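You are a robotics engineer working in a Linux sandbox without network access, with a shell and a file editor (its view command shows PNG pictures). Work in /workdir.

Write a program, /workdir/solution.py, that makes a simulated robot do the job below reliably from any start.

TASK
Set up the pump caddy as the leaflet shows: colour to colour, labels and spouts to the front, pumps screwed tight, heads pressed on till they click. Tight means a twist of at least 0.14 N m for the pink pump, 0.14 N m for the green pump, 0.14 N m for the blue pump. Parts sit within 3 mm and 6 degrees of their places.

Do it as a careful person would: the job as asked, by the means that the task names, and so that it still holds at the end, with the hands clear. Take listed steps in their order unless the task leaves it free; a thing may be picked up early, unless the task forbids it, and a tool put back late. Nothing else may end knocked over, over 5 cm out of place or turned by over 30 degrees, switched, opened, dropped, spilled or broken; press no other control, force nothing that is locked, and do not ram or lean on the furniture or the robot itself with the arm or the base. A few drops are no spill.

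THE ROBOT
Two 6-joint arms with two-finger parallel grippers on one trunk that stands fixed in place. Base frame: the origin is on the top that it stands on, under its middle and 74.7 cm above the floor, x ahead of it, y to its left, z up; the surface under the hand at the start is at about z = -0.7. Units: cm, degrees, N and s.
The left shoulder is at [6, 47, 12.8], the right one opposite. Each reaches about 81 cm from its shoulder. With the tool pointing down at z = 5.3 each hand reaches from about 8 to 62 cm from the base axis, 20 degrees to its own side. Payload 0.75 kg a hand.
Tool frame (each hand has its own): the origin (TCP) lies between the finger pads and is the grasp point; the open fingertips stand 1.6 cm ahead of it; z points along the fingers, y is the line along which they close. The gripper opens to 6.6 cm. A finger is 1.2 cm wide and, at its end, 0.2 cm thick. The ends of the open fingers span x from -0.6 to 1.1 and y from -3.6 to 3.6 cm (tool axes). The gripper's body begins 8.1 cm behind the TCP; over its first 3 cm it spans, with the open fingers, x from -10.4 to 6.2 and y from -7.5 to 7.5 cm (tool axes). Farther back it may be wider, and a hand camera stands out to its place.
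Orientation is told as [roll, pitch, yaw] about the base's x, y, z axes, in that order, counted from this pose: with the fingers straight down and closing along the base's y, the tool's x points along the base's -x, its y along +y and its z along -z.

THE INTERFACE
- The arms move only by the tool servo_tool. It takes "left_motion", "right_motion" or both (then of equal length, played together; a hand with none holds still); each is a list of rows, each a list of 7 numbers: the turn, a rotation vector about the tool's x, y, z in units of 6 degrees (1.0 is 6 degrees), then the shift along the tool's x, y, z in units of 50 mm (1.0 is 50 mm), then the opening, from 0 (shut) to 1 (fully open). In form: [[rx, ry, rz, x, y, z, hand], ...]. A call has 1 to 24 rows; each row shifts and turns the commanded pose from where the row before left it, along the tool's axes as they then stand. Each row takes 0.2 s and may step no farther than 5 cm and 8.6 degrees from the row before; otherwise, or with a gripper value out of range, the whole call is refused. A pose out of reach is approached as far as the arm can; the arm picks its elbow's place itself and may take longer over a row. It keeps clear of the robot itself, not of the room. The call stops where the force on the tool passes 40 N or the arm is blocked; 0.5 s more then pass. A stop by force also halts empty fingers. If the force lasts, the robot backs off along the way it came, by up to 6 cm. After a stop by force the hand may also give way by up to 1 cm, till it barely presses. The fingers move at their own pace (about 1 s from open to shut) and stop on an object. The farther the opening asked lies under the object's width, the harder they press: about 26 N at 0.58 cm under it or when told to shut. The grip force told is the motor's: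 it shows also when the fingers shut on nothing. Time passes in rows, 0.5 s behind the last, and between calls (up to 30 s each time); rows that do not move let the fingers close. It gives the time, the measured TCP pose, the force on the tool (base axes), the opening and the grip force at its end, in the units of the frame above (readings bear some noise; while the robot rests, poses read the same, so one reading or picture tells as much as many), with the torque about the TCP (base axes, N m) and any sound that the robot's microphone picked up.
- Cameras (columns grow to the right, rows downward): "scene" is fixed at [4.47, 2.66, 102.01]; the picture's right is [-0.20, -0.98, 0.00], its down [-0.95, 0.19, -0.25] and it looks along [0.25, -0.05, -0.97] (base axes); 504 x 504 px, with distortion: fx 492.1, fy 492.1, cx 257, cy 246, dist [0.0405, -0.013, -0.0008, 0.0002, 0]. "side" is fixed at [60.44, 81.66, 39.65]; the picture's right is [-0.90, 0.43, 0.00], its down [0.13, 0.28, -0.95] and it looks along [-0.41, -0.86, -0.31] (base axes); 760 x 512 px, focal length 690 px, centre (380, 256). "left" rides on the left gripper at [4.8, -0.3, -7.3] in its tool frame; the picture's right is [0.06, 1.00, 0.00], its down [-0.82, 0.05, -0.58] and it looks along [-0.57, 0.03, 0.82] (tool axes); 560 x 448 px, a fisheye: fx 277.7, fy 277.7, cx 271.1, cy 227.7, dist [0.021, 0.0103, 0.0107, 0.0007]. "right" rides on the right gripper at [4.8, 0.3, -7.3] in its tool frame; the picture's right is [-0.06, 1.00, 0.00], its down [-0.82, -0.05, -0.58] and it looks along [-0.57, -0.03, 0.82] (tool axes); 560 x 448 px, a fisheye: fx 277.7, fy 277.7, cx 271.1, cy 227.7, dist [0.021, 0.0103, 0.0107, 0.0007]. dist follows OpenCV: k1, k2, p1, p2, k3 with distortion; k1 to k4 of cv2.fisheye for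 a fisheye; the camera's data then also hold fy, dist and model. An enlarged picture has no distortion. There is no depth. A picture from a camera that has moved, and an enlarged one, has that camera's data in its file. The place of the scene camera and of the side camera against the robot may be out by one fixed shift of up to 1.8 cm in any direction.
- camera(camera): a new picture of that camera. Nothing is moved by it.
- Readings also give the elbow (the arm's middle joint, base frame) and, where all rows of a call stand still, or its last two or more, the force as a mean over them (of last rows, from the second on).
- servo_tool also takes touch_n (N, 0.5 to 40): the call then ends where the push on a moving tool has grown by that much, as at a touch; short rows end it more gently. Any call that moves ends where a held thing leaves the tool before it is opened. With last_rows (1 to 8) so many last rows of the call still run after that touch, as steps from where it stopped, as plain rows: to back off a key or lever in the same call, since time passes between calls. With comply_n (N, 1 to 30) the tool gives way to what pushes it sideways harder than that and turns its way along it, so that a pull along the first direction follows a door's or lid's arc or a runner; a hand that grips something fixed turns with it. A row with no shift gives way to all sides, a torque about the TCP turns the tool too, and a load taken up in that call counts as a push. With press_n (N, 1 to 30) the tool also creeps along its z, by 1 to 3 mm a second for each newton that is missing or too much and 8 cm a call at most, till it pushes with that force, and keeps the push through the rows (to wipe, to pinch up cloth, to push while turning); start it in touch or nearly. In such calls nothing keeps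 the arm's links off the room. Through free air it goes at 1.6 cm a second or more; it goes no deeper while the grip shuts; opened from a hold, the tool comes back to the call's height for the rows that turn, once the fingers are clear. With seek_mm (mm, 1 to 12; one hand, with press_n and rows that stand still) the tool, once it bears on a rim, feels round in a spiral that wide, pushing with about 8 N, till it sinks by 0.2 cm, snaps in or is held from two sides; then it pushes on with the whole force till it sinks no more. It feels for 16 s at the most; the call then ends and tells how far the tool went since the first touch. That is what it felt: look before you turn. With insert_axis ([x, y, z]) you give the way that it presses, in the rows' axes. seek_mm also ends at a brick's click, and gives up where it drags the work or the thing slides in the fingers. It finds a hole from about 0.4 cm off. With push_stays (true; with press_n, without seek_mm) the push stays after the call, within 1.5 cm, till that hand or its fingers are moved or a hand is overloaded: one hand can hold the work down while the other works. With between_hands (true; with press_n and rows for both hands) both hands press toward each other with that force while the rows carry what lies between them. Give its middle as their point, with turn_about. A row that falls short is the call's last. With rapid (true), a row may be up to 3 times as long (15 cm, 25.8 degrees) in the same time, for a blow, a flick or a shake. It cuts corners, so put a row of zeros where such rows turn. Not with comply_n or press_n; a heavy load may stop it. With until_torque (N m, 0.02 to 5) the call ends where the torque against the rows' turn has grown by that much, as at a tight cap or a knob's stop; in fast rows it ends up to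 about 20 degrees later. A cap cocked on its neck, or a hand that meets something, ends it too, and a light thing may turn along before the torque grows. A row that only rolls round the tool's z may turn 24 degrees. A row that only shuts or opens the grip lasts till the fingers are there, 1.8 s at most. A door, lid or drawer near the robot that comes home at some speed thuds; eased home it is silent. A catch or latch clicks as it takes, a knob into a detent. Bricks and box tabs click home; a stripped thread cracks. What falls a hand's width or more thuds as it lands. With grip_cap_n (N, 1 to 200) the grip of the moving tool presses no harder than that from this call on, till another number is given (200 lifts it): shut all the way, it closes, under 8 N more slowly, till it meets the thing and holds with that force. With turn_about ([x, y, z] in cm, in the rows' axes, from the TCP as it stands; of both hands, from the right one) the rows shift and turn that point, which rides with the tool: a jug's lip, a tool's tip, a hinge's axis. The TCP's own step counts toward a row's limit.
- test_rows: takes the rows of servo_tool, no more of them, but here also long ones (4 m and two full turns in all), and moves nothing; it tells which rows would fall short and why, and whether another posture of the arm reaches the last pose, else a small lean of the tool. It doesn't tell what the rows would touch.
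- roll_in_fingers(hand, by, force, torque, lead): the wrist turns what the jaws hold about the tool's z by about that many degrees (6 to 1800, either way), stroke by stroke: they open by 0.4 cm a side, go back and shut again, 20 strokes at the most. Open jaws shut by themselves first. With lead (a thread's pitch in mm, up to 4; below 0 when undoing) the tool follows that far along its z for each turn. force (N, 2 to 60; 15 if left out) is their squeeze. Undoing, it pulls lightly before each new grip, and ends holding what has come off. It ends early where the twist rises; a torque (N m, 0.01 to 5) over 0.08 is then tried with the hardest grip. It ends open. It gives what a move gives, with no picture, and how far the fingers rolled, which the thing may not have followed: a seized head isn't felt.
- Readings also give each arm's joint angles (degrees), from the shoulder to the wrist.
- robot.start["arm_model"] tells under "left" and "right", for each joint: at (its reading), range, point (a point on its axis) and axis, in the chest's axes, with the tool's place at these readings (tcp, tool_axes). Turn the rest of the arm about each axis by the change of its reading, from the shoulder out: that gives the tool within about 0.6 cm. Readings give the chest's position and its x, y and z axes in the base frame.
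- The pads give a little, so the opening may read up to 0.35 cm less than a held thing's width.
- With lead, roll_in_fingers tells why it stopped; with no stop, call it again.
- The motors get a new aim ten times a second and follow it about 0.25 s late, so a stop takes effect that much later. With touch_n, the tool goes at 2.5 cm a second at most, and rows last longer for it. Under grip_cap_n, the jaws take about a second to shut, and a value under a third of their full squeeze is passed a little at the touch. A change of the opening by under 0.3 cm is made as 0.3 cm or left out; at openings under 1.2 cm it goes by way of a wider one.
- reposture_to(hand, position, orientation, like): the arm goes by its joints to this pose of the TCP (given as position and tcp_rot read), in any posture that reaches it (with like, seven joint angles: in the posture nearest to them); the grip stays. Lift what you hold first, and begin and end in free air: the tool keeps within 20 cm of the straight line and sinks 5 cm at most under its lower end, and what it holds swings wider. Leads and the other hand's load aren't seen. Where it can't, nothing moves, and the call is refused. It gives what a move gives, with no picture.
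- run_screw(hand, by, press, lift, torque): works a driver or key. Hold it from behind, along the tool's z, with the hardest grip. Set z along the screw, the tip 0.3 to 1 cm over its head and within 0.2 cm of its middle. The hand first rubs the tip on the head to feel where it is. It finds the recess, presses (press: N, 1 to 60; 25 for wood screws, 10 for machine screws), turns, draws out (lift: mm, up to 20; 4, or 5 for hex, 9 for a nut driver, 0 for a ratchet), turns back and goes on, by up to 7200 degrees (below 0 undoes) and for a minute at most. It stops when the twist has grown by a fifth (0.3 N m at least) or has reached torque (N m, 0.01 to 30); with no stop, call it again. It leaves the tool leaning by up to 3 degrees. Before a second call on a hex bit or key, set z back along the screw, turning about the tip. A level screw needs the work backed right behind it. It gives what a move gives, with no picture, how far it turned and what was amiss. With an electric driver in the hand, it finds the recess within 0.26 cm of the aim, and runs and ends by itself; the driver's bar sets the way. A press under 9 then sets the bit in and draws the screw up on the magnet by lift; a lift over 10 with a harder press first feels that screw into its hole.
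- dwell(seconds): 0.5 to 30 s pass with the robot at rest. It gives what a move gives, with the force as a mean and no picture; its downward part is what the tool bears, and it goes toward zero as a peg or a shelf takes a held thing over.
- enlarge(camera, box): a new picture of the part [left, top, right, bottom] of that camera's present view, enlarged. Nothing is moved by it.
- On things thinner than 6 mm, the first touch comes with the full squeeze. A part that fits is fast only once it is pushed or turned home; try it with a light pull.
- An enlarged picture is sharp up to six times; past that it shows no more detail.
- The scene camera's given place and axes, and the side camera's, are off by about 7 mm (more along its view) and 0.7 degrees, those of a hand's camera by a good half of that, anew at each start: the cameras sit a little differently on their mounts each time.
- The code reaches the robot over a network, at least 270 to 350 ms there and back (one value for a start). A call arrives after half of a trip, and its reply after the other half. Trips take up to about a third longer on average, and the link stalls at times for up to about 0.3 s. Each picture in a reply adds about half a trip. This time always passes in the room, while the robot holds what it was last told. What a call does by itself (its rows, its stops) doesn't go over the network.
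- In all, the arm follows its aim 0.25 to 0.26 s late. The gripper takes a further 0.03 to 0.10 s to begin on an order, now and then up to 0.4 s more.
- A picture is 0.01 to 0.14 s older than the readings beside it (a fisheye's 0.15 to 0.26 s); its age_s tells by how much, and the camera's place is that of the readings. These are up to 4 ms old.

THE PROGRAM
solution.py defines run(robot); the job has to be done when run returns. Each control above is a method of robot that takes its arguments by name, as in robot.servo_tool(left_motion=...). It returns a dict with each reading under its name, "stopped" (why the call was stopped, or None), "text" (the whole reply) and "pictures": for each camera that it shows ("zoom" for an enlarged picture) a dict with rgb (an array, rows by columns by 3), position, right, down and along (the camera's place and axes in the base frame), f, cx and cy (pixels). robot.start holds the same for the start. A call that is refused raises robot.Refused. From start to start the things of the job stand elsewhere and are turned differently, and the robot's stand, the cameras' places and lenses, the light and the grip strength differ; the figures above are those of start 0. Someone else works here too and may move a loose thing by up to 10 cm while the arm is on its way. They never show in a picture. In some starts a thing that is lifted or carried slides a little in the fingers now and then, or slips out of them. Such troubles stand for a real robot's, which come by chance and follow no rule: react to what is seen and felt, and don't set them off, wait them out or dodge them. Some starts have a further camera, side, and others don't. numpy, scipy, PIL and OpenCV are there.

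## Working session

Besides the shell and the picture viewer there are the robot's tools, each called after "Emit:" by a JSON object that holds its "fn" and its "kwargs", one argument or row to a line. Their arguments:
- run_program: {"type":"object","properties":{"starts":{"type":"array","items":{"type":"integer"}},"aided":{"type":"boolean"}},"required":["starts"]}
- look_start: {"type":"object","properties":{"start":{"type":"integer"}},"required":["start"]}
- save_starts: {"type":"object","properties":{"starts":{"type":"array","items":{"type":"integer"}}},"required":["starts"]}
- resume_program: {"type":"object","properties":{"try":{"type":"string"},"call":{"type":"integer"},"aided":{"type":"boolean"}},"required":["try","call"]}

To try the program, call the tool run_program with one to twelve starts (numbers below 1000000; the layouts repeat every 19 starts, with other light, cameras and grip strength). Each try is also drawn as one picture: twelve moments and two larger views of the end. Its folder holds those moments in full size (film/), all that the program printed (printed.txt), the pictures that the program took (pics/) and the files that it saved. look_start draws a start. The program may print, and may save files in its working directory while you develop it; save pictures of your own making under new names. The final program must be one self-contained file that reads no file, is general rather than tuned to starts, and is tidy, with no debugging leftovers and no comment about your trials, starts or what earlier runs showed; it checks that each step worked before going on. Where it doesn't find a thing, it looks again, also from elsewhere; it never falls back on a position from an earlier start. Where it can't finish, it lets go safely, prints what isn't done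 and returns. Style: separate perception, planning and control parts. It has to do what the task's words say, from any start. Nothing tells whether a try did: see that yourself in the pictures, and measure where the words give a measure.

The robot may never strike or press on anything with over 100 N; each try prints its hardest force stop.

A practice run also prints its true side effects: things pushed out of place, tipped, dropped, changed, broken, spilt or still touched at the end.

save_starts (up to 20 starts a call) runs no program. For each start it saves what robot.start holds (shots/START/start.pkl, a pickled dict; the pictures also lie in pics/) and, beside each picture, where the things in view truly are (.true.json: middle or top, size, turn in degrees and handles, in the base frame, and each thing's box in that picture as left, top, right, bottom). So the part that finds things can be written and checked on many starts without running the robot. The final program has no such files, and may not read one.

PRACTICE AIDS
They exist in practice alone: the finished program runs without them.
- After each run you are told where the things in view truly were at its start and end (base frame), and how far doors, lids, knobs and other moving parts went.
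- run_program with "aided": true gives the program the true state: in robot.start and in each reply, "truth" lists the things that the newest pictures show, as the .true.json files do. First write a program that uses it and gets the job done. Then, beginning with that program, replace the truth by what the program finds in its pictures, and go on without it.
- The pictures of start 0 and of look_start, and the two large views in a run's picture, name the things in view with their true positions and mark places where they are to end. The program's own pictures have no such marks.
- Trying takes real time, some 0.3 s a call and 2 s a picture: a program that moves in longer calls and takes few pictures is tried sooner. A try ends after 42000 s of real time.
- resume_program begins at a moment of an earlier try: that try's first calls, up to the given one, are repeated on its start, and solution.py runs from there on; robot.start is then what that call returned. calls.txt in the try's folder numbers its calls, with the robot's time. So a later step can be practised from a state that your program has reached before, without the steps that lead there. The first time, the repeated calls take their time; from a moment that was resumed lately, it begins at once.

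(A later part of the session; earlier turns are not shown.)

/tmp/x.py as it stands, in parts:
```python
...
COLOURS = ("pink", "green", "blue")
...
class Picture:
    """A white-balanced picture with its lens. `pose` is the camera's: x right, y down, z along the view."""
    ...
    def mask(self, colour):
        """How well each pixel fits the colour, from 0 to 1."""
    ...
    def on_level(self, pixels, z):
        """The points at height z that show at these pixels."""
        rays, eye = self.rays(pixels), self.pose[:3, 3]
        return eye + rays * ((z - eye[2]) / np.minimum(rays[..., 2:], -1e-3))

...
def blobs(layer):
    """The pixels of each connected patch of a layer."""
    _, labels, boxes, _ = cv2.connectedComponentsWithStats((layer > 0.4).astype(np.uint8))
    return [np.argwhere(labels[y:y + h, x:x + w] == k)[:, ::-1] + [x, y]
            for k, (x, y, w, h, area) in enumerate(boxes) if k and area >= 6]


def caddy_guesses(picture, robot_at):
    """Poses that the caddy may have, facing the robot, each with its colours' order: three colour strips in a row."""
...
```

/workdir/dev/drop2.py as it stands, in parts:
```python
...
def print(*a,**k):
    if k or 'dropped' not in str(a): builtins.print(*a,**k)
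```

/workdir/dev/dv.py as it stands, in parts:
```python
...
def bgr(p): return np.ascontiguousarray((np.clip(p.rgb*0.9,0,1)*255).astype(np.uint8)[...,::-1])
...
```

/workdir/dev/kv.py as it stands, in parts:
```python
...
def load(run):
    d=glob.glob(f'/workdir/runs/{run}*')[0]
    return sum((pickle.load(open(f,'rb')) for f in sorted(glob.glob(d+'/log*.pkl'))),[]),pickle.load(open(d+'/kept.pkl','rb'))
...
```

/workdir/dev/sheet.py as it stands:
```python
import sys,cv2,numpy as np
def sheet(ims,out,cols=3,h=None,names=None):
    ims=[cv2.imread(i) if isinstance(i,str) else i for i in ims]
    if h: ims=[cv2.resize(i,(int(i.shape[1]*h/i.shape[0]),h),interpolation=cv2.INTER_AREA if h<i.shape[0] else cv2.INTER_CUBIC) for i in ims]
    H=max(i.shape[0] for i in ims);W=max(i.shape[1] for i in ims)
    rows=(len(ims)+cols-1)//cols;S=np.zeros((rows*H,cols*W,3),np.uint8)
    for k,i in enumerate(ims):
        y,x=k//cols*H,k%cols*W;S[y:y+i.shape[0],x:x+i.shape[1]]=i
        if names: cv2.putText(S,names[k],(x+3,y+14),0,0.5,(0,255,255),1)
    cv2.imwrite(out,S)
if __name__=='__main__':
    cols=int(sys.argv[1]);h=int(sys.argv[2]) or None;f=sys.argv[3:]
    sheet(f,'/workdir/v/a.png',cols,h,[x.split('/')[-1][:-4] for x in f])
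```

Emit:
{"fn": "run_program", "kwargs": {
  "starts": [438,439,440,441,442,443]
}}

```text
start 438: the program ran to its end; ended at 1241 s after 641 calls; force stops 0; side effects: none; picture: runs/031_start438/film.png
truly, at the start (base frame, cm): pink shampoo bottle middle [38.1, -11.4, 6.1], turned -149.0 degrees; green conditioner bottle middle [9.0, 14.1, 5.2], turned -112.0 degrees; blue body wash bottle middle [35.8, 30.9, 3.3], turned -22.0 degrees; drip trough middle [39.5, 2.1, 1.8], turned 57.0 degrees; pink pump middle [19.5, -31.0, 7.0], turned -94.0 degrees; pink pump head middle [25.5, -23.4, 2.0], turned -94.0 degrees; green pump middle [33.5, -31.9, 7.0], turned -94.0 degrees; green pump head middle [18.5, -23.0, 2.0], turned -94.0 degrees; blue pump middle [26.5, -31.5, 7.0], turned -94.0 degrees; blue pump head middle [32.5, -23.9, 2.0], turned -94.0 degrees; pump caddy middle [24.1, -5.8, 2.6], turned -94.0 degrees; caddy work board middle [40.1, -6.8, 4.6], turned -94.0 degrees; caddy leaflet middle [57.3, -1.9, 14.1], turned -94.0 degrees; orange coupling middle [28.7, 35.8, 1.6], turned -102.0 degrees; green coupling middle [19.3, 36.4, 1.6], turned -102.0 degrees
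truly, at the end (base frame, cm): pink shampoo bottle middle [27.2, 1.2, 6.9], turned -96.0 degrees; green conditioner bottle middle [26.8, -5.9, 6.9], turned -94.0 degrees; blue body wash bottle middle [26.2, -13.1, 6.9], turned -91.0 degrees; drip trough middle [20.7, -5.5, 4.4], turned 86.0 degrees; pink pump middle [27.2, 1.2, 8.7], turned -70.0 degrees; pink pump head middle [25.7, 1.3, 14.3], turned -94.0 degrees; green pump middle [26.8, -5.9, 8.7], turned -75.0 degrees; green pump head middle [25.3, -5.8, 14.4], turned -93.0 degrees; blue pump middle [26.2, -13.1, 8.7], turned -33.0 degrees; blue pump head middle [24.8, -13.0, 14.4], turned -94.0 degrees; blue pyjama shorts middle [23.9, -66.8, 3.2], its own corners (two of the hem, then the upper outer ends) [[22.6, -71.5, 0.1], [34.4, -71.7, 0.1], [36.5, -60.9, 0.4], [21.7, -57.4, 0.2]], the middle of its top edge [31.7, -65.2, 0.1], 19% lying open; blue coupling middle [24.4, 42.0, 1.6], turned -102.0 degrees; pink coupling middle [33.8, 41.4, 1.6], turned -102.0 degrees; orange coupling middle [28.7, 35.8, 1.6], turned -102.0 degrees; doser work board middle [44.6, 62.0, 2.9], turned -94.0 degrees; green coupling middle [19.3, 36.4, 1.6], turned -102.0 degrees
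Setback: the green bottle does not sit right.
Setback: the pink head is not where it was.
The pump caddy is set up. Twist read on the pumps: pink 0.29, green 0.29, blue 0.30 N m.

start 439: the program ran to its end; ended at 1169 s after 608 calls; force stops 0; side effects: none; picture: runs/031_start439/film.png
truly, at the start (base frame, cm): pink shampoo bottle middle [49.3, 18.7, 6.0], turned 6.0 degrees; green conditioner bottle middle [20.2, 16.7, 6.0], turned 150.0 degrees; blue body wash bottle middle [41.4, 16.6, 6.0], turned 76.0 degrees; drip trough middle [42.8, -6.3, 1.7], turned -94.0 degrees; pink pump middle [23.5, -30.4, 6.9], turned -94.0 degrees; pink pump head middle [29.6, -22.9, 1.9], turned -94.0 degrees; green pump middle [37.5, -31.5, 6.9], turned -94.0 degrees; green pump head middle [22.6, -22.4, 1.9], turned -94.0 degrees; blue pump middle [30.5, -31.0, 6.9], turned -94.0 degrees; blue pump head middle [38.1, -21.4, 1.9], turned 134.0 degrees; pump caddy middle [28.4, -5.2, 2.5], turned -94.0 degrees; caddy work board middle [44.3, -6.4, 4.5], turned -94.0 degrees; caddy leaflet middle [61.6, -1.7, 14.0], turned -94.0 degrees; orange coupling middle [33.4, 36.2, 1.5], turned -102.0 degrees; blue pyjama shorts middle [27.6, -66.3, 3.1], its own corners (two of the hem, then the upper outer ends) [[26.2, -70.9, -0.1], [38.0, -71.2, 0.0], [40.2, -60.5, 0.3], [25.5, -56.8, 0.1]], the middle of its top edge [35.4, -64.7, 0.0], 19% lying open; green coupling middle [24.0, 36.9, 1.5], turned -102.0 degrees
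truly, at the end (base frame, cm): pink shampoo bottle middle [31.5, 1.7, 6.8], turned -96.0 degrees; green conditioner bottle middle [31.0, -5.4, 6.8], turned -96.0 degrees; blue body wash bottle middle [30.4, -12.6, 6.8], turned -92.0 degrees; drip trough middle [24.9, -4.9, 4.3], turned -94.0 degrees; pink pump middle [31.5, 1.7, 8.6], turned -83.0 degrees; pink pump head middle [30.1, 1.9, 14.3], turned -95.0 degrees; green pump middle [31.0, -5.4, 8.6], turned -67.0 degrees; green pump head middle [29.4, -5.3, 14.2], turned -93.0 degrees; blue pump middle [30.4, -12.6, 8.6], turned -74.0 degrees; blue pump head middle [28.9, -12.5, 14.2], turned -95.0 degrees; blue pyjama shorts middle [27.6, -66.3, 3.1], its own corners (two of the hem, then the upper outer ends) [[26.2, -70.9, -0.1], [38.0, -71.2, 0.0], [40.2, -60.5, 0.3], [25.5, -56.8, 0.1]], the middle of its top edge [35.4, -64.7, 0.0], 19% lying open; blue coupling middle [29.2, 42.6, 1.5], turned -102.0 degrees; pink coupling middle [38.5, 41.9, 1.5], turned -102.0 degrees; green coupling middle [24.0, 36.9, 1.5], turned -102.0 degrees; dosing pump middle [50.6, 60.8, 6.2], turned -94.0 degrees; orange coupling middle [33.4, 36.2, 1.5], turned -102.0 degrees
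Setback: the blue head does not sit right.
The pump caddy is set up. Twist read on the pumps: pink 0.27, green 0.26, blue 0.31 N m.

start 440: the program ran to its end; ended at 1193 s after 638 calls; force stops 0; side effects: none; picture: runs/031_start440/film.png
truly, at the start (base frame, cm): pink shampoo bottle middle [13.3, 18.5, 4.9], turned 164.0 degrees; green conditioner bottle middle [43.5, -5.1, 5.8], turned 44.0 degrees; blue body wash bottle middle [44.0, 27.1, 5.8], turned -84.0 degrees; drip trough middle [42.9, 12.1, 1.6], turned 89.0 degrees; pink pump middle [24.8, -27.8, 6.8], turned -91.0 degrees; pink pump head middle [29.7, -18.1, 1.7], turned 156.0 degrees; green pump middle [38.8, -27.9, 6.8], turned -91.0 degrees; green pump head middle [23.4, -19.8, 1.7], turned -91.0 degrees; blue pump middle [31.8, -27.8, 6.8], turned -91.0 degrees; blue pump head middle [37.4, -19.9, 1.7], turned -91.0 degrees; pump caddy middle [28.1, -2.3, 2.4], turned -91.0 degrees; caddy work board middle [44.1, -2.5, 4.3], turned -91.0 degrees; caddy leaflet middle [61.0, 3.4, 13.8], turned -91.0 degrees; orange coupling middle [30.4, 39.4, 1.4], turned -99.0 degrees; green coupling middle [21.0, 39.5, 1.4], turned -99.0 degrees
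truly, at the end (base frame, cm): pink shampoo bottle middle [30.8, 4.9, 6.6], turned -91.0 degrees; green conditioner bottle middle [30.7, -2.3, 6.6], turned -93.0 degrees; blue body wash bottle middle [30.6, -9.5, 6.6], turned -88.0 degrees; drip trough middle [24.7, -2.2, 4.2], turned 89.0 degrees; pink pump middle [30.8, 4.9, 8.4], turned -81.0 degrees; pink pump head middle [29.3, 4.9, 14.1], turned -91.0 degrees; green pump middle [30.7, -2.3, 8.4], turned -69.0 degrees; green pump head middle [29.2, -2.3, 14.1], turned -91.0 degrees; blue pump middle [30.6, -9.5, 8.4], turned -63.0 degrees; blue pump head middle [29.1, -9.6, 14.1], turned -90.0 degrees; blue pyjama shorts middle [31.2, -63.2, 3.0], its own corners (two of the hem, then the upper outer ends) [[30.1, -68.0, -0.2], [42.0, -67.5, -0.2], [43.4, -56.7, 0.1], [28.5, -53.9, 0.0]], the middle of its top edge [38.9, -61.2, -0.2], 19% lying open; blue coupling middle [25.7, 45.5, 1.4], turned -99.0 degrees; pink coupling middle [35.1, 45.4, 1.4], turned -99.0 degrees; dosing pump middle [45.9, 65.0, 6.0], turned -91.0 degrees; orange coupling middle [30.4, 39.4, 1.4], turned -99.0 degrees; green coupling middle [21.0, 39.5, 1.4], turned -99.0 degrees
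The pump caddy is set up. Twist read on the pumps: pink 0.25, green 0.30, blue 0.28 N m.

start 441: the program ran to its end; ended at 13 s after 8 calls; force stops 0; side effects: none; picture: runs/031_start441/film.png
truly, at the start (base frame, cm): pink shampoo bottle middle [44.1, 30.8, 6.0], turned -133.0 degrees; green conditioner bottle middle [23.8, 29.1, 6.0], turned -144.0 degrees; blue body wash bottle middle [41.2, 16.8, 6.0], turned 163.0 degrees; drip trough middle [45.6, -3.9, 1.8], turned 132.0 degrees; pink pump middle [29.4, -25.3, 7.0], turned -87.0 degrees; pink pump head middle [34.2, -18.8, 1.9], turned 12.0 degrees; green pump middle [43.4, -24.5, 7.0], turned -87.0 degrees; green pump head middle [27.5, -17.4, 1.9], turned -87.0 degrees; blue pump middle [36.4, -24.9, 7.0], turned -87.0 degrees; blue pump head middle [41.5, -16.6, 1.9], turned -87.0 degrees; pump caddy middle [31.1, 0.3, 2.6], turned -87.0 degrees; caddy work board middle [47.0, 1.2, 4.5], turned -87.0 degrees; caddy leaflet middle [63.6, 8.1, 14.0], turned -87.0 degrees; orange coupling middle [30.7, 42.1, 1.6], turned -95.0 degrees; green coupling middle [21.3, 41.6, 1.6], turned -95.0 degrees; inlet block middle [47.1, 46.8, 4.7], turned -87.0 degrees
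truly, at the end (base frame, cm): pink shampoo bottle middle [44.1, 30.8, 6.0], turned -133.0 degrees; green conditioner bottle middle [23.8, 29.1, 6.0], turned -144.0 degrees; blue body wash bottle middle [41.2, 16.8, 6.0], turned 163.0 degrees; drip trough middle [45.6, -3.9, 1.8], turned 132.0 degrees; pink pump middle [29.4, -25.3, 7.0], turned -87.0 degrees; pink pump head middle [34.2, -18.8, 1.9], turned 12.0 degrees; green pump middle [43.4, -24.5, 7.0], turned -87.0 degrees; green pump head middle [27.5, -17.4, 1.9], turned -87.0 degrees; blue pump middle [36.4, -24.9, 7.0], turned -87.0 degrees; blue pump head middle [41.5, -16.6, 1.9], turned -87.0 degrees; blue coupling middle [25.7, 47.9, 1.6], turned -95.0 degrees; blue pyjama shorts middle [38.0, -60.3, 3.2], its own corners (two of the hem, then the upper outer ends) [[37.2, -65.1, 0.0], [49.0, -63.9, 0.0], [49.8, -52.9, 0.3], [34.7, -51.2, 0.2]], the middle of its top edge [45.5, -57.7, 0.0], 19% lying open; pink coupling middle [35.1, 48.4, 1.6], turned -95.0 degrees; orange coupling middle [30.7, 42.1, 1.6], turned -95.0 degrees; green coupling middle [21.3, 41.6, 1.6], turned -95.0 degrees; dosing pump middle [44.6, 68.7, 6.2], turned -87.0 degrees
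Stopped: the caddy is not to be seen.
Not done: everything.

start 442: the program ran to its end; ended at 1363 s after 720 calls; force stops 0; side effects: none; picture: runs/031_start442/film.png
truly, at the start (base frame, cm): pink shampoo bottle middle [43.4, 32.4, 6.0], turned -6.0 degrees; green conditioner bottle middle [29.3, 25.2, 6.0], turned 42.0 degrees; blue body wash bottle middle [26.8, 41.7, 3.2], turned -75.0 degrees; drip trough middle [41.4, 4.4, 1.7], turned 94.0 degrees; pink pump middle [27.9, -21.8, 6.9], turned -89.0 degrees; pink pump head middle [33.2, -13.7, 1.9], turned -89.0 degrees; green pump middle [41.9, -21.5, 6.9], turned -89.0 degrees; green pump head middle [26.3, -13.8, 1.9], turned -89.0 degrees; blue pump middle [34.9, -21.6, 6.9], turned -89.0 degrees; blue pump head middle [40.2, -13.5, 1.9], turned -89.0 degrees; pump caddy middle [30.3, 3.8, 2.5], turned -89.0 degrees; caddy work board middle [46.3, 4.1, 4.5], turned -89.0 degrees; caddy leaflet middle [63.0, 10.5, 14.0], turned -89.0 degrees; orange coupling middle [31.2, 45.5, 1.5], turned -97.0 degrees; green coupling middle [21.0, 45.3, 1.5], turned -111.0 degrees; inlet block middle [47.7, 49.7, 4.6], turned -89.0 degrees
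truly, at the end (base frame, cm): pink shampoo bottle middle [32.8, 11.0, 6.8], turned -91.0 degrees; green conditioner bottle middle [32.9, 3.8, 6.8], turned -90.0 degrees; blue body wash bottle middle [33.1, -3.4, 6.8], turned -86.0 degrees; drip trough middle [26.8, 3.8, 4.3], turned 91.0 degrees; pink pump middle [32.8, 11.0, 8.6], turned -139.0 degrees; pink pump head middle [31.3, 11.0, 14.2], turned -89.0 degrees; green pump middle [32.9, 3.8, 8.6], turned -92.0 degrees; green pump head middle [31.5, 3.8, 14.3], turned -89.0 degrees; blue pump middle [33.1, -3.4, 8.6], turned -61.0 degrees; blue pump head middle [31.6, -3.4, 14.2], turned -89.0 degrees; blue pyjama shorts middle [35.5, -57.0, 3.1], its own corners (two of the hem, then the upper outer ends) [[34.5, -61.8, -0.1], [46.3, -61.0, -0.1], [47.5, -50.0, 0.3], [32.5, -47.8, 0.1]], the middle of its top edge [43.1, -54.7, 0.0], 19% lying open; blue coupling middle [26.4, 51.4, 1.5], turned -98.0 degrees; pink coupling middle [35.8, 51.7, 1.5], turned -98.0 degrees; green coupling middle [21.0, 45.3, 1.5], turned -111.0 degrees; orange coupling middle [31.2, 45.5, 1.5], turned -98.0 degrees; inlet block middle [47.7, 49.7, 4.6], turned -89.0 degrees
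The pump caddy is set up. Twist read on the pumps: pink 0.27, green 0.27, blue 0.27 N m.

start 443: the program ran to its end; ended at 1969 s after 1160 calls; force stops 0; side effects: none; picture: runs/031_start443/film.png
truly, at the start (base frame, cm): pink shampoo bottle middle [49.3, 28.0, 5.5], turned 33.0 degrees; green conditioner bottle middle [7.8, 28.2, 4.6], turned 69.0 degrees; blue body wash bottle middle [35.3, 33.9, 5.5], turned 109.0 degrees; drip trough middle [46.3, 12.1, 1.2], turned 125.0 degrees; pink pump middle [26.7, -17.5, 6.4], turned -92.0 degrees; pink pump head middle [32.6, -9.7, 1.4], turned -92.0 degrees; green pump middle [40.7, -18.0, 6.4], turned -92.0 degrees; green pump head middle [25.6, -9.4, 1.4], turned -92.0 degrees; blue pump middle [33.7, -17.8, 6.4], turned -92.0 degrees; blue pump head middle [39.6, -10.0, 1.4], turned -92.0 degrees; pump caddy middle [30.7, 7.9, 2.0], turned -92.0 degrees; caddy work board middle [46.7, 7.2, 4.0], turned -92.0 degrees; caddy leaflet middle [63.8, 12.5, 13.5], turned -92.0 degrees; orange coupling middle [34.3, 49.5, 1.0], turned -100.0 degrees; green coupling middle [24.9, 49.9, 1.0], turned -100.0 degrees
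truly, at the end (base frame, cm): pink shampoo bottle middle [33.6, 15.0, 6.3], turned -93.0 degrees; green conditioner bottle middle [33.4, 7.7, 6.3], turned -92.0 degrees; blue body wash bottle middle [33.1, 0.6, 6.3], turned -90.0 degrees; drip trough middle [27.3, 8.0, 3.8], turned 87.0 degrees; pink pump middle [33.6, 15.0, 8.1], turned 156.0 degrees; pink pump head middle [32.1, 15.1, 13.8], turned -92.0 degrees; green pump middle [33.4, 7.7, 8.1], turned -48.0 degrees; green pump head middle [31.9, 7.8, 13.7], turned -92.0 degrees; blue pump middle [33.1, 0.6, 8.1], turned -71.0 degrees; blue pump head middle [31.6, 0.6, 13.8], turned -92.0 degrees; blue pyjama shorts middle [32.0, -53.1, 2.6], its own corners (two of the hem, then the upper outer ends) [[30.8, -57.8, -0.5], [42.6, -57.8, -0.5], [44.4, -46.9, -0.2], [29.6, -43.7, -0.4]], the middle of its top edge [39.7, -51.3, -0.5], 19% lying open; blue coupling middle [29.9, 55.7, 1.0], turned -100.0 degrees; green coupling middle [24.9, 49.9, 1.0], turned -100.0 degrees; orange coupling middle [34.3, 49.5, 1.0], turned -100.0 degrees; pink coupling middle [39.3, 55.3, 1.0], turned -100.0 degrees; inlet block middle [51.0, 52.6, 4.1], turned -92.0 degrees
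Setback: the pink head is not where it was.
Not done: green head.
```

```bash
cd /workdir; cat runs/031_start441/log.txt | cut -c1-200; cat runs/031_start441/calls.txt | cut -c1-150; ls runs/031_start441/pics; sed -n 60,108p src/40_sight.py; grep -n "def caddy_guesses" -B45 -A40 src/32_search.py | cut -d- -f2-; sed -n 1,95p src/30_vision.py
```

```text
[8 10] END
1 1.0 s reposture_to
2 5.1 s servo_tool
3 6.2 s reposture_to
4 9.9 s servo_tool
5 10.3 s camera
6 11.0 s enlarge
7 11.6 s camera
8 12.2 s enlarge
000_left.json
000_left.png
000_right.json
000_right.png
000_scene.json
000_scene.png
000_side.json
000_side.png
006_scene.json
006_scene.png
007_zoom.json
007_zoom.png
008_scene.json
008_scene.png
009_zoom.json
009_zoom.png

    def __init__(self, robot):
        self.robot = robot
        self.world, self.picture = None, None
        self.first_picture, self.first_bare = None, None  # the first survey, and where no part lay in it
        self.placing = np.eye(4)  # from the camera's told pose to its true pose in the world

    def shoot(self):
        self.picture = Picture(self.robot.camera(camera="scene")["pictures"]["scene"])
        self.picture.pose = self.placing @ self.picture.told
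        return self.picture

    def enlarge(self, points, border):
        """An enlarged picture of these points, with the same white as the whole one."""
        whole = self.picture
        pixels = whole.project(points)
        half = np.ptp(pixels, axis=0).max() / 2 + border * whole.f[0] / whole.pose[2, 3]
        half = np.clip(half, whole.size.min() / 12, whole.size.min() / 2 - 1)
        middle = np.clip((pixels.min(0) + pixels.max(0)) / 2, half, whole.size - 1 - half)
        box = [int(round(value)) for value in (*(middle - half), *(middle + half))]
        data = self.robot.enlarge(camera="scene", box=box)["pictures"]["zoom"]
        same = whole.rgb[box[1]:box[3], box[0]:box[2]].mean((0, 1))
        picture = Picture(data, data["rgb"].mean((0, 1)) / same)
        picture.pose = self.placing @ picture.told
        return picture

    def find_caddy(self):
        """Sets up the world about the caddy. Gives None if no caddy shows."""
        self.placing = np.eye(4)
        whole = self.shoot()
        for closer in (False, True):
            self.placing, whole.pose = np.eye(4), whole.told
            view = self.enlarge(box_corners((15, 45), (-25, 25), (0,)), 3) if closer else whole
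            for place, order in caddy_guesses(view, np.zeros(3))[:3]:
                caddy = Thing("caddy", caddy_shape(order), np.eye(4))
                self.placing = inverse(place)
                whole.pose = self.placing @ whole.told
                near = self.enlarge(caddy.shape.vertices, 3)
                doubt = (carried(spread([0.3, 0.3, 2.0], [0.7, 0.7, 2.0]), np.zeros(3), near.pose[:3, 3]))
                fit = Fit(near, [caddy], doubt)
                log("caddy", fit.support["caddy"])
                if fit.support["caddy"] > 0.55:
                    self.placing = near.pose @ inverse(near.told)
                    whole.pose = self.placing @ whole.told
                    self.world = World(order, self.placing)
                    return self.world
        return None

    def still_there(self, part):


# ======================================================================================
# Perception: searching a picture for the caddy and the parts
# ======================================================================================

def blobs(layer):
    """The pixels of each connected patch of a layer."""
    _, labels, boxes, _ = cv2.connectedComponentsWithStats((layer > 0.4).astype(np.uint8))
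    return [np.argwhere(labels[y:y + h, x:x + w] == k)[:, ::-1] + [x, y]
            for k, (x, y, w, h, area) in enumerate(boxes) if k and area >= 6]


14:def caddy_guesses(picture, robot_at):
    """Poses that the caddy may have, facing the robot, each with its colours' order: three colour strips in a row."""
    strips = []
    for colour in COLOURS:
        strips.append([])
        for pixels in blobs(picture.mask(colour)):
            points = picture.on_level(pixels[::1 + len(pixels) // 400], CADDY_SIZE[2])
            sizes, ways = np.linalg.eigh(np.cov(points[:, :2].T))
            width, length = np.sqrt(12 * np.maximum(sizes, 0))
            if 2.0 < length < 7.0 and width < 0.5 * length:
                strips[-1].append((points.mean(0), ways[:, 1], colour))
    guesses = []
    for trio in itertools.product(*strips):
        middle = np.mean([point for point, _, _ in trio], axis=0)
        right = unit(np.cross(middle - robot_at, Z))
        trio = sorted(trio, key=lambda strip: strip[0] @ right)
        span = trio[2][0] - trio[0][0]
        fault = (abs(np.linalg.norm(span) / (2 * POCKET_PITCH) - 1) / 0.2 + np.linalg.norm(trio[1][0] - middle) / 0.8
                 + max(1 - abs(way @ unit(span[:2])) for _, way, _ in trio) / 0.1)
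        if fault < 2:
            place = level_pose(*middle[:2], 0, heading(span)) @ level_pose(0, -STRIP_Y, 0)
            guesses.append((fault, place, [colour for _, _, colour in trio]))
    return [guess[1:] for guess in sorted(guesses, key=lambda guess: guess[0])]


def paint(picture, place, solids, corner, size, scale):
    """The solids' silhouette, in a window of the picture that begins at `corner` and is scaled."""
    canvas = np.zeros((size[1], size[0]), np.uint8)
    for solid in solids:
        pixels = (picture.project(apply(place, solid.vertices)) + 0.5) * scale - 0.5 - corner
        hull = cv2.convexHull(np.round(np.clip(pixels, -9000, 9000) * 16).astype(np.int32))
        cv2.fillConvexPoly(canvas, hull, 255, cv2.LINE_8, 4)
    return canvas.astype(np.float32) / 255


def board_warmth(picture, things):
    """The warmth of the work board where the things leave it bare; if it does not show, that of the whole picture."""
    points = box_corners(np.arange(-28, 29, 2), np.arange(BOARD_FRONT + 2, LEAFLET_FOOT, 2), (0,))
    pixels = picture.project(points[~hidden(picture.pose[:3, 3], points, things)])
    pixels = pixels[picture.shows(pixels)]
    return np.median(picture.sample(picture.warmth, pixels) if len(pixels) > 20 else picture.warmth)


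# ======================================================================================
# Perception: pictures
# ======================================================================================

HUE_RANGES = {"pink": (318, 366), "green": (88, 160), "blue": (198, 240)}


def ramp(value, low, high):
    return np.clip((value - low) / (high - low), 0, 1)


class Picture:
    """A white-balanced picture with its lens. `pose` is the camera's: x right, y down, z along the view."""

    def __init__(self, data, white=None):
        self.f = np.array([data["f"], data.get("fy", data["f"])])
        self.centre = np.array([data["cx"], data["cy"]])
        self.fisheye = data.get("model") == "fisheye"
        self.dist = np.asarray(data.get("dist", np.zeros(5)), float)
        self.told = rigid(pose(np.c_[data["right"], data["down"], data["along"]], data["position"]))
        self.pose = self.told
        self.white = self.white_of(data["rgb"]) if white is None else white
        self.rgb = (data["rgb"] / self.white).astype(np.float32)
        self.size = np.array(self.rgb.shape[1::-1])
        self.hsv = cv2.cvtColor(cv2.GaussianBlur(self.rgb, (0, 0), 0.6), cv2.COLOR_RGB2HSV)
        self.arrived = np.zeros_like(self.rgb[..., 0])  # where something is known to have come into the view
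        self.still_bare = np.zeros_like(self.arrived)  # where no part was found before and nothing has changed since
        self._masks = {}

    @staticmethod
    def white_of(rgb):
        pixels = cv2.blur(rgb, (3, 3)).reshape(-1, 3).astype(float)
        darkest = pixels.min(1)
        return np.maximum(np.median(pixels[darkest >= np.percentile(darkest, 96)], axis=0), 1.0)

    def mask(self, colour):
        """How well each pixel fits the colour, from 0 to 1."""
        if colour not in self._masks:
            hue, saturation, value = cv2.split(self.hsv)
            low, high = HUE_RANGES[colour]
            off = abs((hue - (low + high) / 2 + 180) % 360 - 180) - (high - low) / 2
            self._masks[colour] = (ramp(off, 6, -2) * ramp(saturation, 0.14, 0.26)
                                   * ramp(saturation * value, 0.03, 0.06)).astype(np.float32)
        return self._masks[colour]

    def warmth(self):
        """How much more red than blue each pixel has."""
        red, _, blue = cv2.split(cv2.GaussianBlur(self.rgb, (0, 0), 1.0) + 0.01)
        return np.log(red / blue)

    def greyness(self, board_warmth):
        """How much greyer than the beige work board each pixel is, from 0 to 1."""
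        coloured = np.max([self.mask(colour) for colour in COLOURS], axis=0)
        return (ramp(board_warmth - self.warmth, 0.025, 0.07) * (1 - coloured)).astype(np.float32)

    def unlike(self, earlier):
        """How unlike an earlier picture from the same place each pixel is, from 0 to 1."""
        now, then = (np.log(cv2.GaussianBlur(picture.rgb, (0, 0), 0.8) + 0.15) for picture in (self, earlier))
        return ramp(abs(now - then - np.median(now - then, axis=(0, 1))).max(-1), 0.07, 0.17).astype(np.float32)

    def lens(self, local):
        """Pixels of points given in the camera's frame."""
        x, y, z = local[..., 0], local[..., 1], local[..., 2]
        if self.fisheye:
            r = np.maximum(np.hypot(x, y), 1e-9)
            angle = np.arctan2(r, z)
            scale = angle * np.polyval(np.r_[self.dist[3::-1], 1], np.minimum(angle, 1.4) ** 2) / r
            return np.stack([x * scale, y * scale], -1) * self.f + self.centre
        x, y = x / np.maximum(z, 1e-3), y / np.maximum(z, 1e-3)
        k1, k2, p1, p2, k3 = self.dist
        r2 = np.minimum(x * x + y * y, 1.5)
        scale = 1 + r2 * (k1 + r2 * (k2 + r2 * k3))
        return np.stack([x * scale + 2 * p1 * x * y + p2 * (r2 + 2 * x * x),
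                         y * scale + 2 * p2 * x * y + p1 * (r2 + 2 * y * y)], -1) * self.f + self.centre

    def project(self, points):
        return self.lens(apply(inverse(self.pose), points))

    def rays(self, pixels):
        pixels = np.asarray(pixels, float)
        flat = (pixels - self.centre) / self.f
        for _ in range(8):
            r = np.maximum(np.linalg.norm(flat, axis=-1, keepdims=True), 1e-9)
            local = np.concatenate([flat / r * np.sin(r), np.cos(r)] if self.fisheye else [flat, np.ones_like(r)], -1)
            flat = flat + 0.8 * (pixels - self.lens(local)) / self.f
        return unit(local) @ self.pose[:3, :3].T

    def on_level(self, pixels, z):
        """The points at height z that show at these pixels."""
        rays, eye = self.rays(pixels), self.pose[:3, 3]
        return eye + rays * ((z - eye[2]) / np.minimum(rays[..., 2:], -1e-3))
```

```bash
cd /workdir/dev; cat > t54.py <<'E'
from kv import *
L,K=load('031_start441')
ims=[]
for c in (5,6):
    p=Picture(list(L[c][2]['pictures'].values())[0]); print(p.white)
    m=np.dstack([p.mask(c) for c in ('blue','green','pink')])
    ims+=[bgr(p),(m*255).astype(np.uint8)]
    for colour in COLOURS:
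        for pixels in blobs(p.mask(colour)):
            pts=p.on_level(pixels,3.6); s,w=np.linalg.eigh(np.cov(pts[:,:2].T))
            if abs(pts[:,1].mean())<14 and 20<pts[:,0].mean()<40: print(c,colour,len(pixels),pts.mean(0).round(1),np.sqrt(12*abs(s)).round(1),np.median(p.hsv[pixels[:,1],pixels[:,0]],axis=0))
sheet(ims,'/workdir/v/a.png',2,500,list('abcd'))
E
python3 t54.py
```

```text
[ 253.00  222.00  207.00]
5 green 52 [ 31.50   2.30   3.60] [ 0.60  3.80] [ 154.31    0.24    0.85]
5 blue 127 [31.90 -4.70  3.60] [ 1.30  4.50] [ 220.25    0.34    0.96]
[ 251.00  232.00  228.00]
6 pink 170 [ 31.10   9.40   3.60] [ 0.60  4.00] [ 335.70    0.22    1.01]
6 green 161 [ 31.50   2.30   3.60] [ 0.60  4.00] [ 137.16    0.25    0.81]
6 blue 237 [31.90 -4.70  3.60] [ 0.90  4.30] [ 221.04    0.43    0.89]
```

View /workdir/v/a.png

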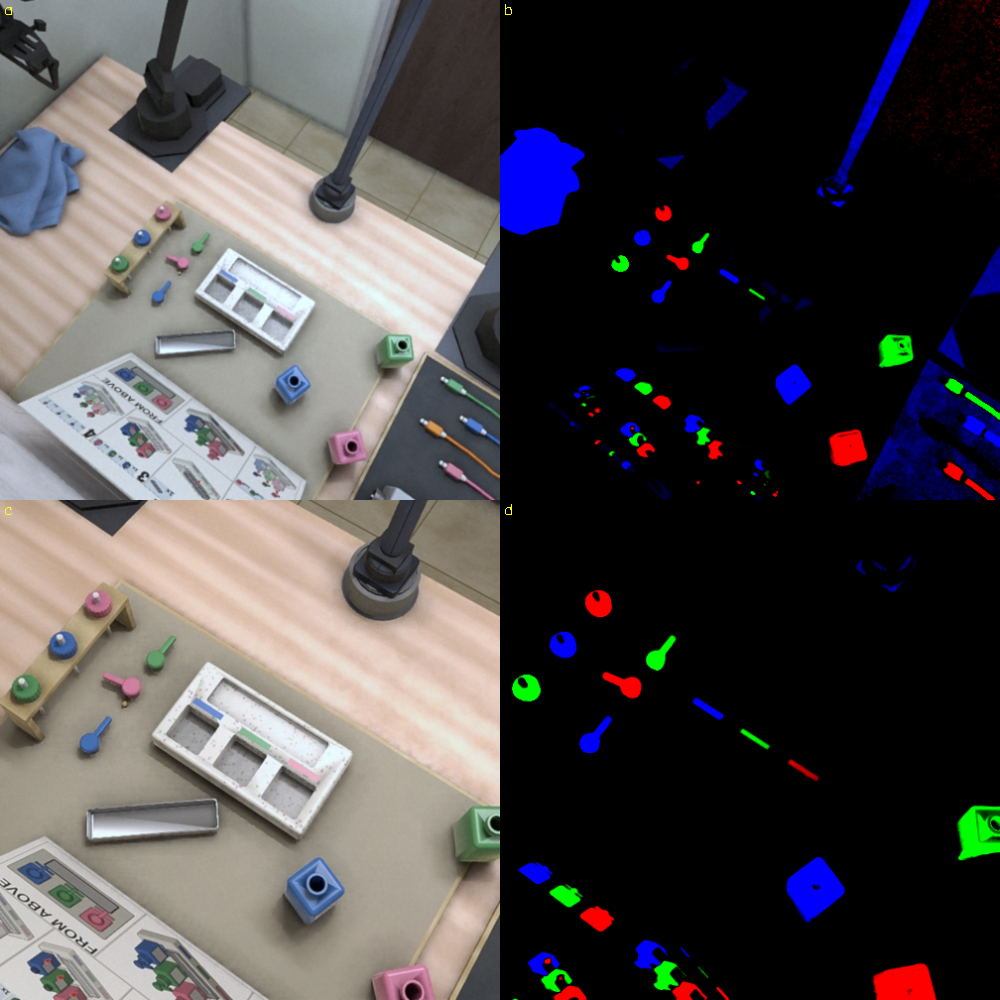

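```bash
cd /workdir/dev; ls ../shots | wc -l; df -h /workdir | tail -1; cat > t55.py <<'E'
from dv import *
for s in range(19):
    st=pickle.load(open(f'/workdir/shots/{s}/start.pkl','rb')); p=Picture(st['pictures']['scene'])
    print(s,len(caddy_guesses(p,np.zeros(3))),end='; ')
E
python3 t55.py
```

```text
19
/dev/vda        252G   23G   60G  28% /
0 2; 1 2; 2 1; 3 1; 4 1; 5 1; 6 2; 7 2; 8 2; 9 2; 10 1; 11 1; 12 1; 13 2; 14 1; 15 2; 16 2; 17 2; 18 2; 
```

Emit:
{"fn": "save_starts", "kwargs": {
  "starts": [1000,1001,1002,1003,1004,1005,1006,1007,1008,1009,1010,1011,1012,1013,1014,1015,1016,1017,1018,1019]
}}

```text
shots/1000: start.pkl, pics/000_scene.true.json, pics/000_right.true.json, pics/000_left.true.json, pics/000_side.true.json
shots/1001: start.pkl, pics/000_scene.true.json, pics/000_right.true.json, pics/000_left.true.json, pics/000_side.true.json
shots/1002: start.pkl, pics/000_scene.true.json, pics/000_right.true.json, pics/000_left.true.json, pics/000_side.true.json
shots/1003: start.pkl, pics/000_scene.true.json, pics/000_right.true.json, pics/000_left.true.json, pics/000_side.true.json
shots/1004: start.pkl, pics/000_scene.true.json, pics/000_right.true.json, pics/000_left.true.json, pics/000_side.true.json
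shots/1005: start.pkl, pics/000_scene.true.json, pics/000_right.true.json, pics/000_left.true.json, pics/000_side.true.json
shots/1006: start.pkl, pics/000_scene.true.json, pics/000_right.true.json, pics/000_left.true.json, pics/000_side.true.json
shots/1007: start.pkl, pics/000_scene.true.json, pics/000_right.true.json, pics/000_left.true.json, pics/000_side.true.json
shots/1008: start.pkl, pics/000_scene.true.json, pics/000_right.true.json, pics/000_left.true.json, pics/000_side.true.json
shots/1009: start.pkl, pics/000_scene.true.json, pics/000_right.true.json, pics/000_left.true.json, pics/000_side.true.json
shots/1010: start.pkl, pics/000_scene.true.json, pics/000_right.true.json, pics/000_left.true.json, pics/000_side.true.json
shots/1011: start.pkl, pics/000_scene.true.json, pics/000_right.true.json, pics/000_left.true.json, pics/000_side.true.json
shots/1012: start.pkl, pics/000_scene.true.json, pics/000_right.true.json, pics/000_left.true.json, pics/000_side.true.json
shots/1013: start.pkl, pics/000_scene.true.json, pics/000_right.true.json, pics/000_left.true.json, pics/000_side.true.json
shots/1014: start.pkl, pics/000_scene.true.json, pics/000_right.true.json, pics/000_left.true.json, pics/000_side.true.json
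shots/1015: start.pkl, pics/000_scene.true.json, pics/000_right.true.json, pics/000_left.true.json, pics/000_side.true.json
shots/1016: start.pkl, pics/000_scene.true.json, pics/000_right.true.json, pics/000_left.true.json, pics/000_side.true.json
shots/1017: start.pkl, pics/000_scene.true.json, pics/000_right.true.json, pics/000_left.true.json, pics/000_side.true.json
shots/1018: start.pkl, pics/000_scene.true.json, pics/000_right.true.json, pics/000_left.true.json, pics/000_side.true.json
shots/1019: start.pkl, pics/000_scene.true.json, pics/000_right.true.json, pics/000_left.true.json, pics/000_side.true.json
```

```bash
cd /workdir; ls -d runs/*/pics | wc -l; n=$(grep -n "LEG pink head" runs/031_start443/log.txt | head -1| cut -d: -f1); tail -n +$n runs/031_start443/log.txt | grep -E "LEG|TROUBLE|HEARD|gripped|inspect|inserted|examine" | cut -c1-130 | head -70; grep STROKE runs/031_start44{2,3}/log.txt | cut -c1-120 | grep -B1 True | head -24
```

```text
138
[476 916] LEG pink head right lean -15 at [ 0.00  0.00  1.75] cost 5.71 False [ 10.48  16.00   0.00]
[483 945] gripped pink head 2.34 33.4
[500 971] LEG pink head left lean -30 at [ 0.00  0.00  1.75] cost 0.92 True [-7.12  2.66 12.42]
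[507 992] TROUBLE pink head the pink head is not where it was
[518 1013] inspect trough True True False (array([-0.02, -3.36,  2.59]), '-0.2')
[518 1013] inspect pink bottle True True False (array([-7.21,  2.70,  0.87]), '-2.1')
[518 1013] inspect green bottle True True False (array([ 0.04,  2.74,  0.83]), '-2.0')
[518 1013] inspect blue bottle True True False (array([ 7.24,  2.75,  0.82]), '-1.9')
[520 1018] examine pink head (array([  6.22,  11.51,   0.11]), array([-0.03,  0.22,  0.97]))
[520 1018] LEG pink head left lean -30 at [ 0.00  0.00  1.75] cost 1.76 True [-7.12  2.66 12.42]
[527 1035] gripped pink head 2.35 32.7
[548 1070] inserted pink head True False [-7.12  2.70 12.95]
[557 1088] gripped pink head 2.34 32.8
[560 1093] HEARD snap
[585 1126] gripped pink head 2.18 32.6
[599 1145] gripped pink head 2.22 32.6
[615 1168] gripped pink head 2.34 33.2
[623 1178] LEG green head left lean -15 at [ 0.00  0.00  1.75] cost 1.11 True [  0.16   2.61  12.50]
[631 1198] gripped green head 2.34 32.3
[654 1233] inserted green head True False [-0.06  2.65 12.93]
[663 1250] gripped green head 2.34 32.8
[666 1255] HEARD snap
[680 1275] gripped green head 2.13 33.4
[697 1298] gripped green head 2.22 32.8
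[711 1318] gripped green head 2.21 33.0
[729 1342] gripped green head 2.21 33.0
[743 1362] gripped green head 2.16 33.1
[758 1382] gripped green head 2.34 33.2
[772 1401] gripped green head 2.34 33.0
[787 1422] gripped green head 2.34 33.2
[802 1442] gripped green head 2.34 33.0
[809 1451] LEG blue head right lean -15 at [ 0.00  0.00  1.75] cost 1.86 True [  7.21   2.66  12.37]
[820 1475] gripped blue head 2.32 33.5
[839 1502] inserted blue head True False [  7.17   2.63  12.77]
[848 1523] gripped blue head 2.34 33.1
[850 1527] HEARD snap
[871 1567] gripped green head 2.34 32.9
[886 1588] gripped green head 2.34 33.1
[901 1609] gripped green head 2.22 33.4
[915 1628] gripped green head 2.34 32.6
[931 1650] gripped green head 2.34 33.1
[945 1670] gripped green head 2.34 33.1
[960 1690] gripped green head 2.34 33.0
[974 1709] gripped green head 2.34 32.6
[990 1731] gripped green head 2.34 33.2
[1004 1750] gripped green head 2.16 32.8
[1019 1771] gripped green head 2.18 33.7
[1033 1790] gripped green head 2.18 32.5
[1048 1811] gripped green head 2.19 32.8
[1062 1831] gripped green head 2.34 32.7
[1077 1851] gripped green head 2.34 32.9
[1091 1870] gripped green head 2.34 32.8
[1106 1891] gripped green head 2.34 33.3
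[1120 1910] gripped green head 2.34 33.3
[1135 1931] gripped green head 2.34 32.6
[1150 1952] gripped green head 2.34 32.7
runs/031_start442/log.txt:[284 555] STROKE turned 287 tight False height 0.30 [-7.15  2.78 10.35] None
runs/031_start442/log.txt:[297 580] STROKE turned 208 tight True height 0.16 [-7.09  2.72 10.21] None
runs/031_start442/log.txt:[305 589] STROKE turned 7 tight True height 0.15 [-7.08  2.77 10.20] None
--
runs/031_start442/log.txt:[391 748] STROKE turned 286 tight False height 0.21 [  0.14   2.79  10.26] None
runs/031_start442/log.txt:[406 774] STROKE turned 222 tight True height 0.03 [  0.09   2.70  10.08] None
runs/031_start442/log.txt:[417 789] STROKE turned 3 tight True height 0.00 [  0.03   2.69  10.05] None
--
runs/031_start442/log.txt:[506 948] STROKE turned 287 tight False height 0.23 [  7.23   2.67  10.28] None
runs/031_start442/log.txt:[520 972] STROKE turned 217 tight True height 0.08 [  7.13   2.70  10.13] None
runs/031_start442/log.txt:[528 981] STROKE turned 3 tight True height 0.00 [  7.16   2.67  10.05] None
--
runs/031_start443/log.txt:[255 518] STROKE turned 283 tight False height 0.27 [-7.00  2.79 10.32] None
runs/031_start443/log.txt:[265 539] STROKE turned 222 tight True height 0.12 [-7.00  2.76 10.17] None
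runs/031_start443/log.txt:[275 550] STROKE turned 11 tight True height 0.04 [-7.08  2.74 10.09] None
--
runs/031_start443/log.txt:[356 704] STROKE turned 285 tight False height 0.33 [  0.17   2.67  10.38] None
runs/031_start443/log.txt:[367 724] STROKE turned 220 tight True height 0.22 [  0.30   2.69  10.27] None
runs/031_start443/log.txt:[376 735] STROKE turned 3 tight True height 0.14 [  0.22   2.74  10.19] None
--
runs/031_start443/log.txt:[449 871] STROKE turned 284 tight False height 0.13 [  7.28   2.68  10.18] None
runs/031_start443/log.txt:[460 890] STROKE turned 226 tight True height 0.05 [  7.18   2.64  10.10] None
runs/031_start443/log.txt:[468 900] STROKE turned 3 tight True height 0.00 [  7.23   2.67  10.05] None
```

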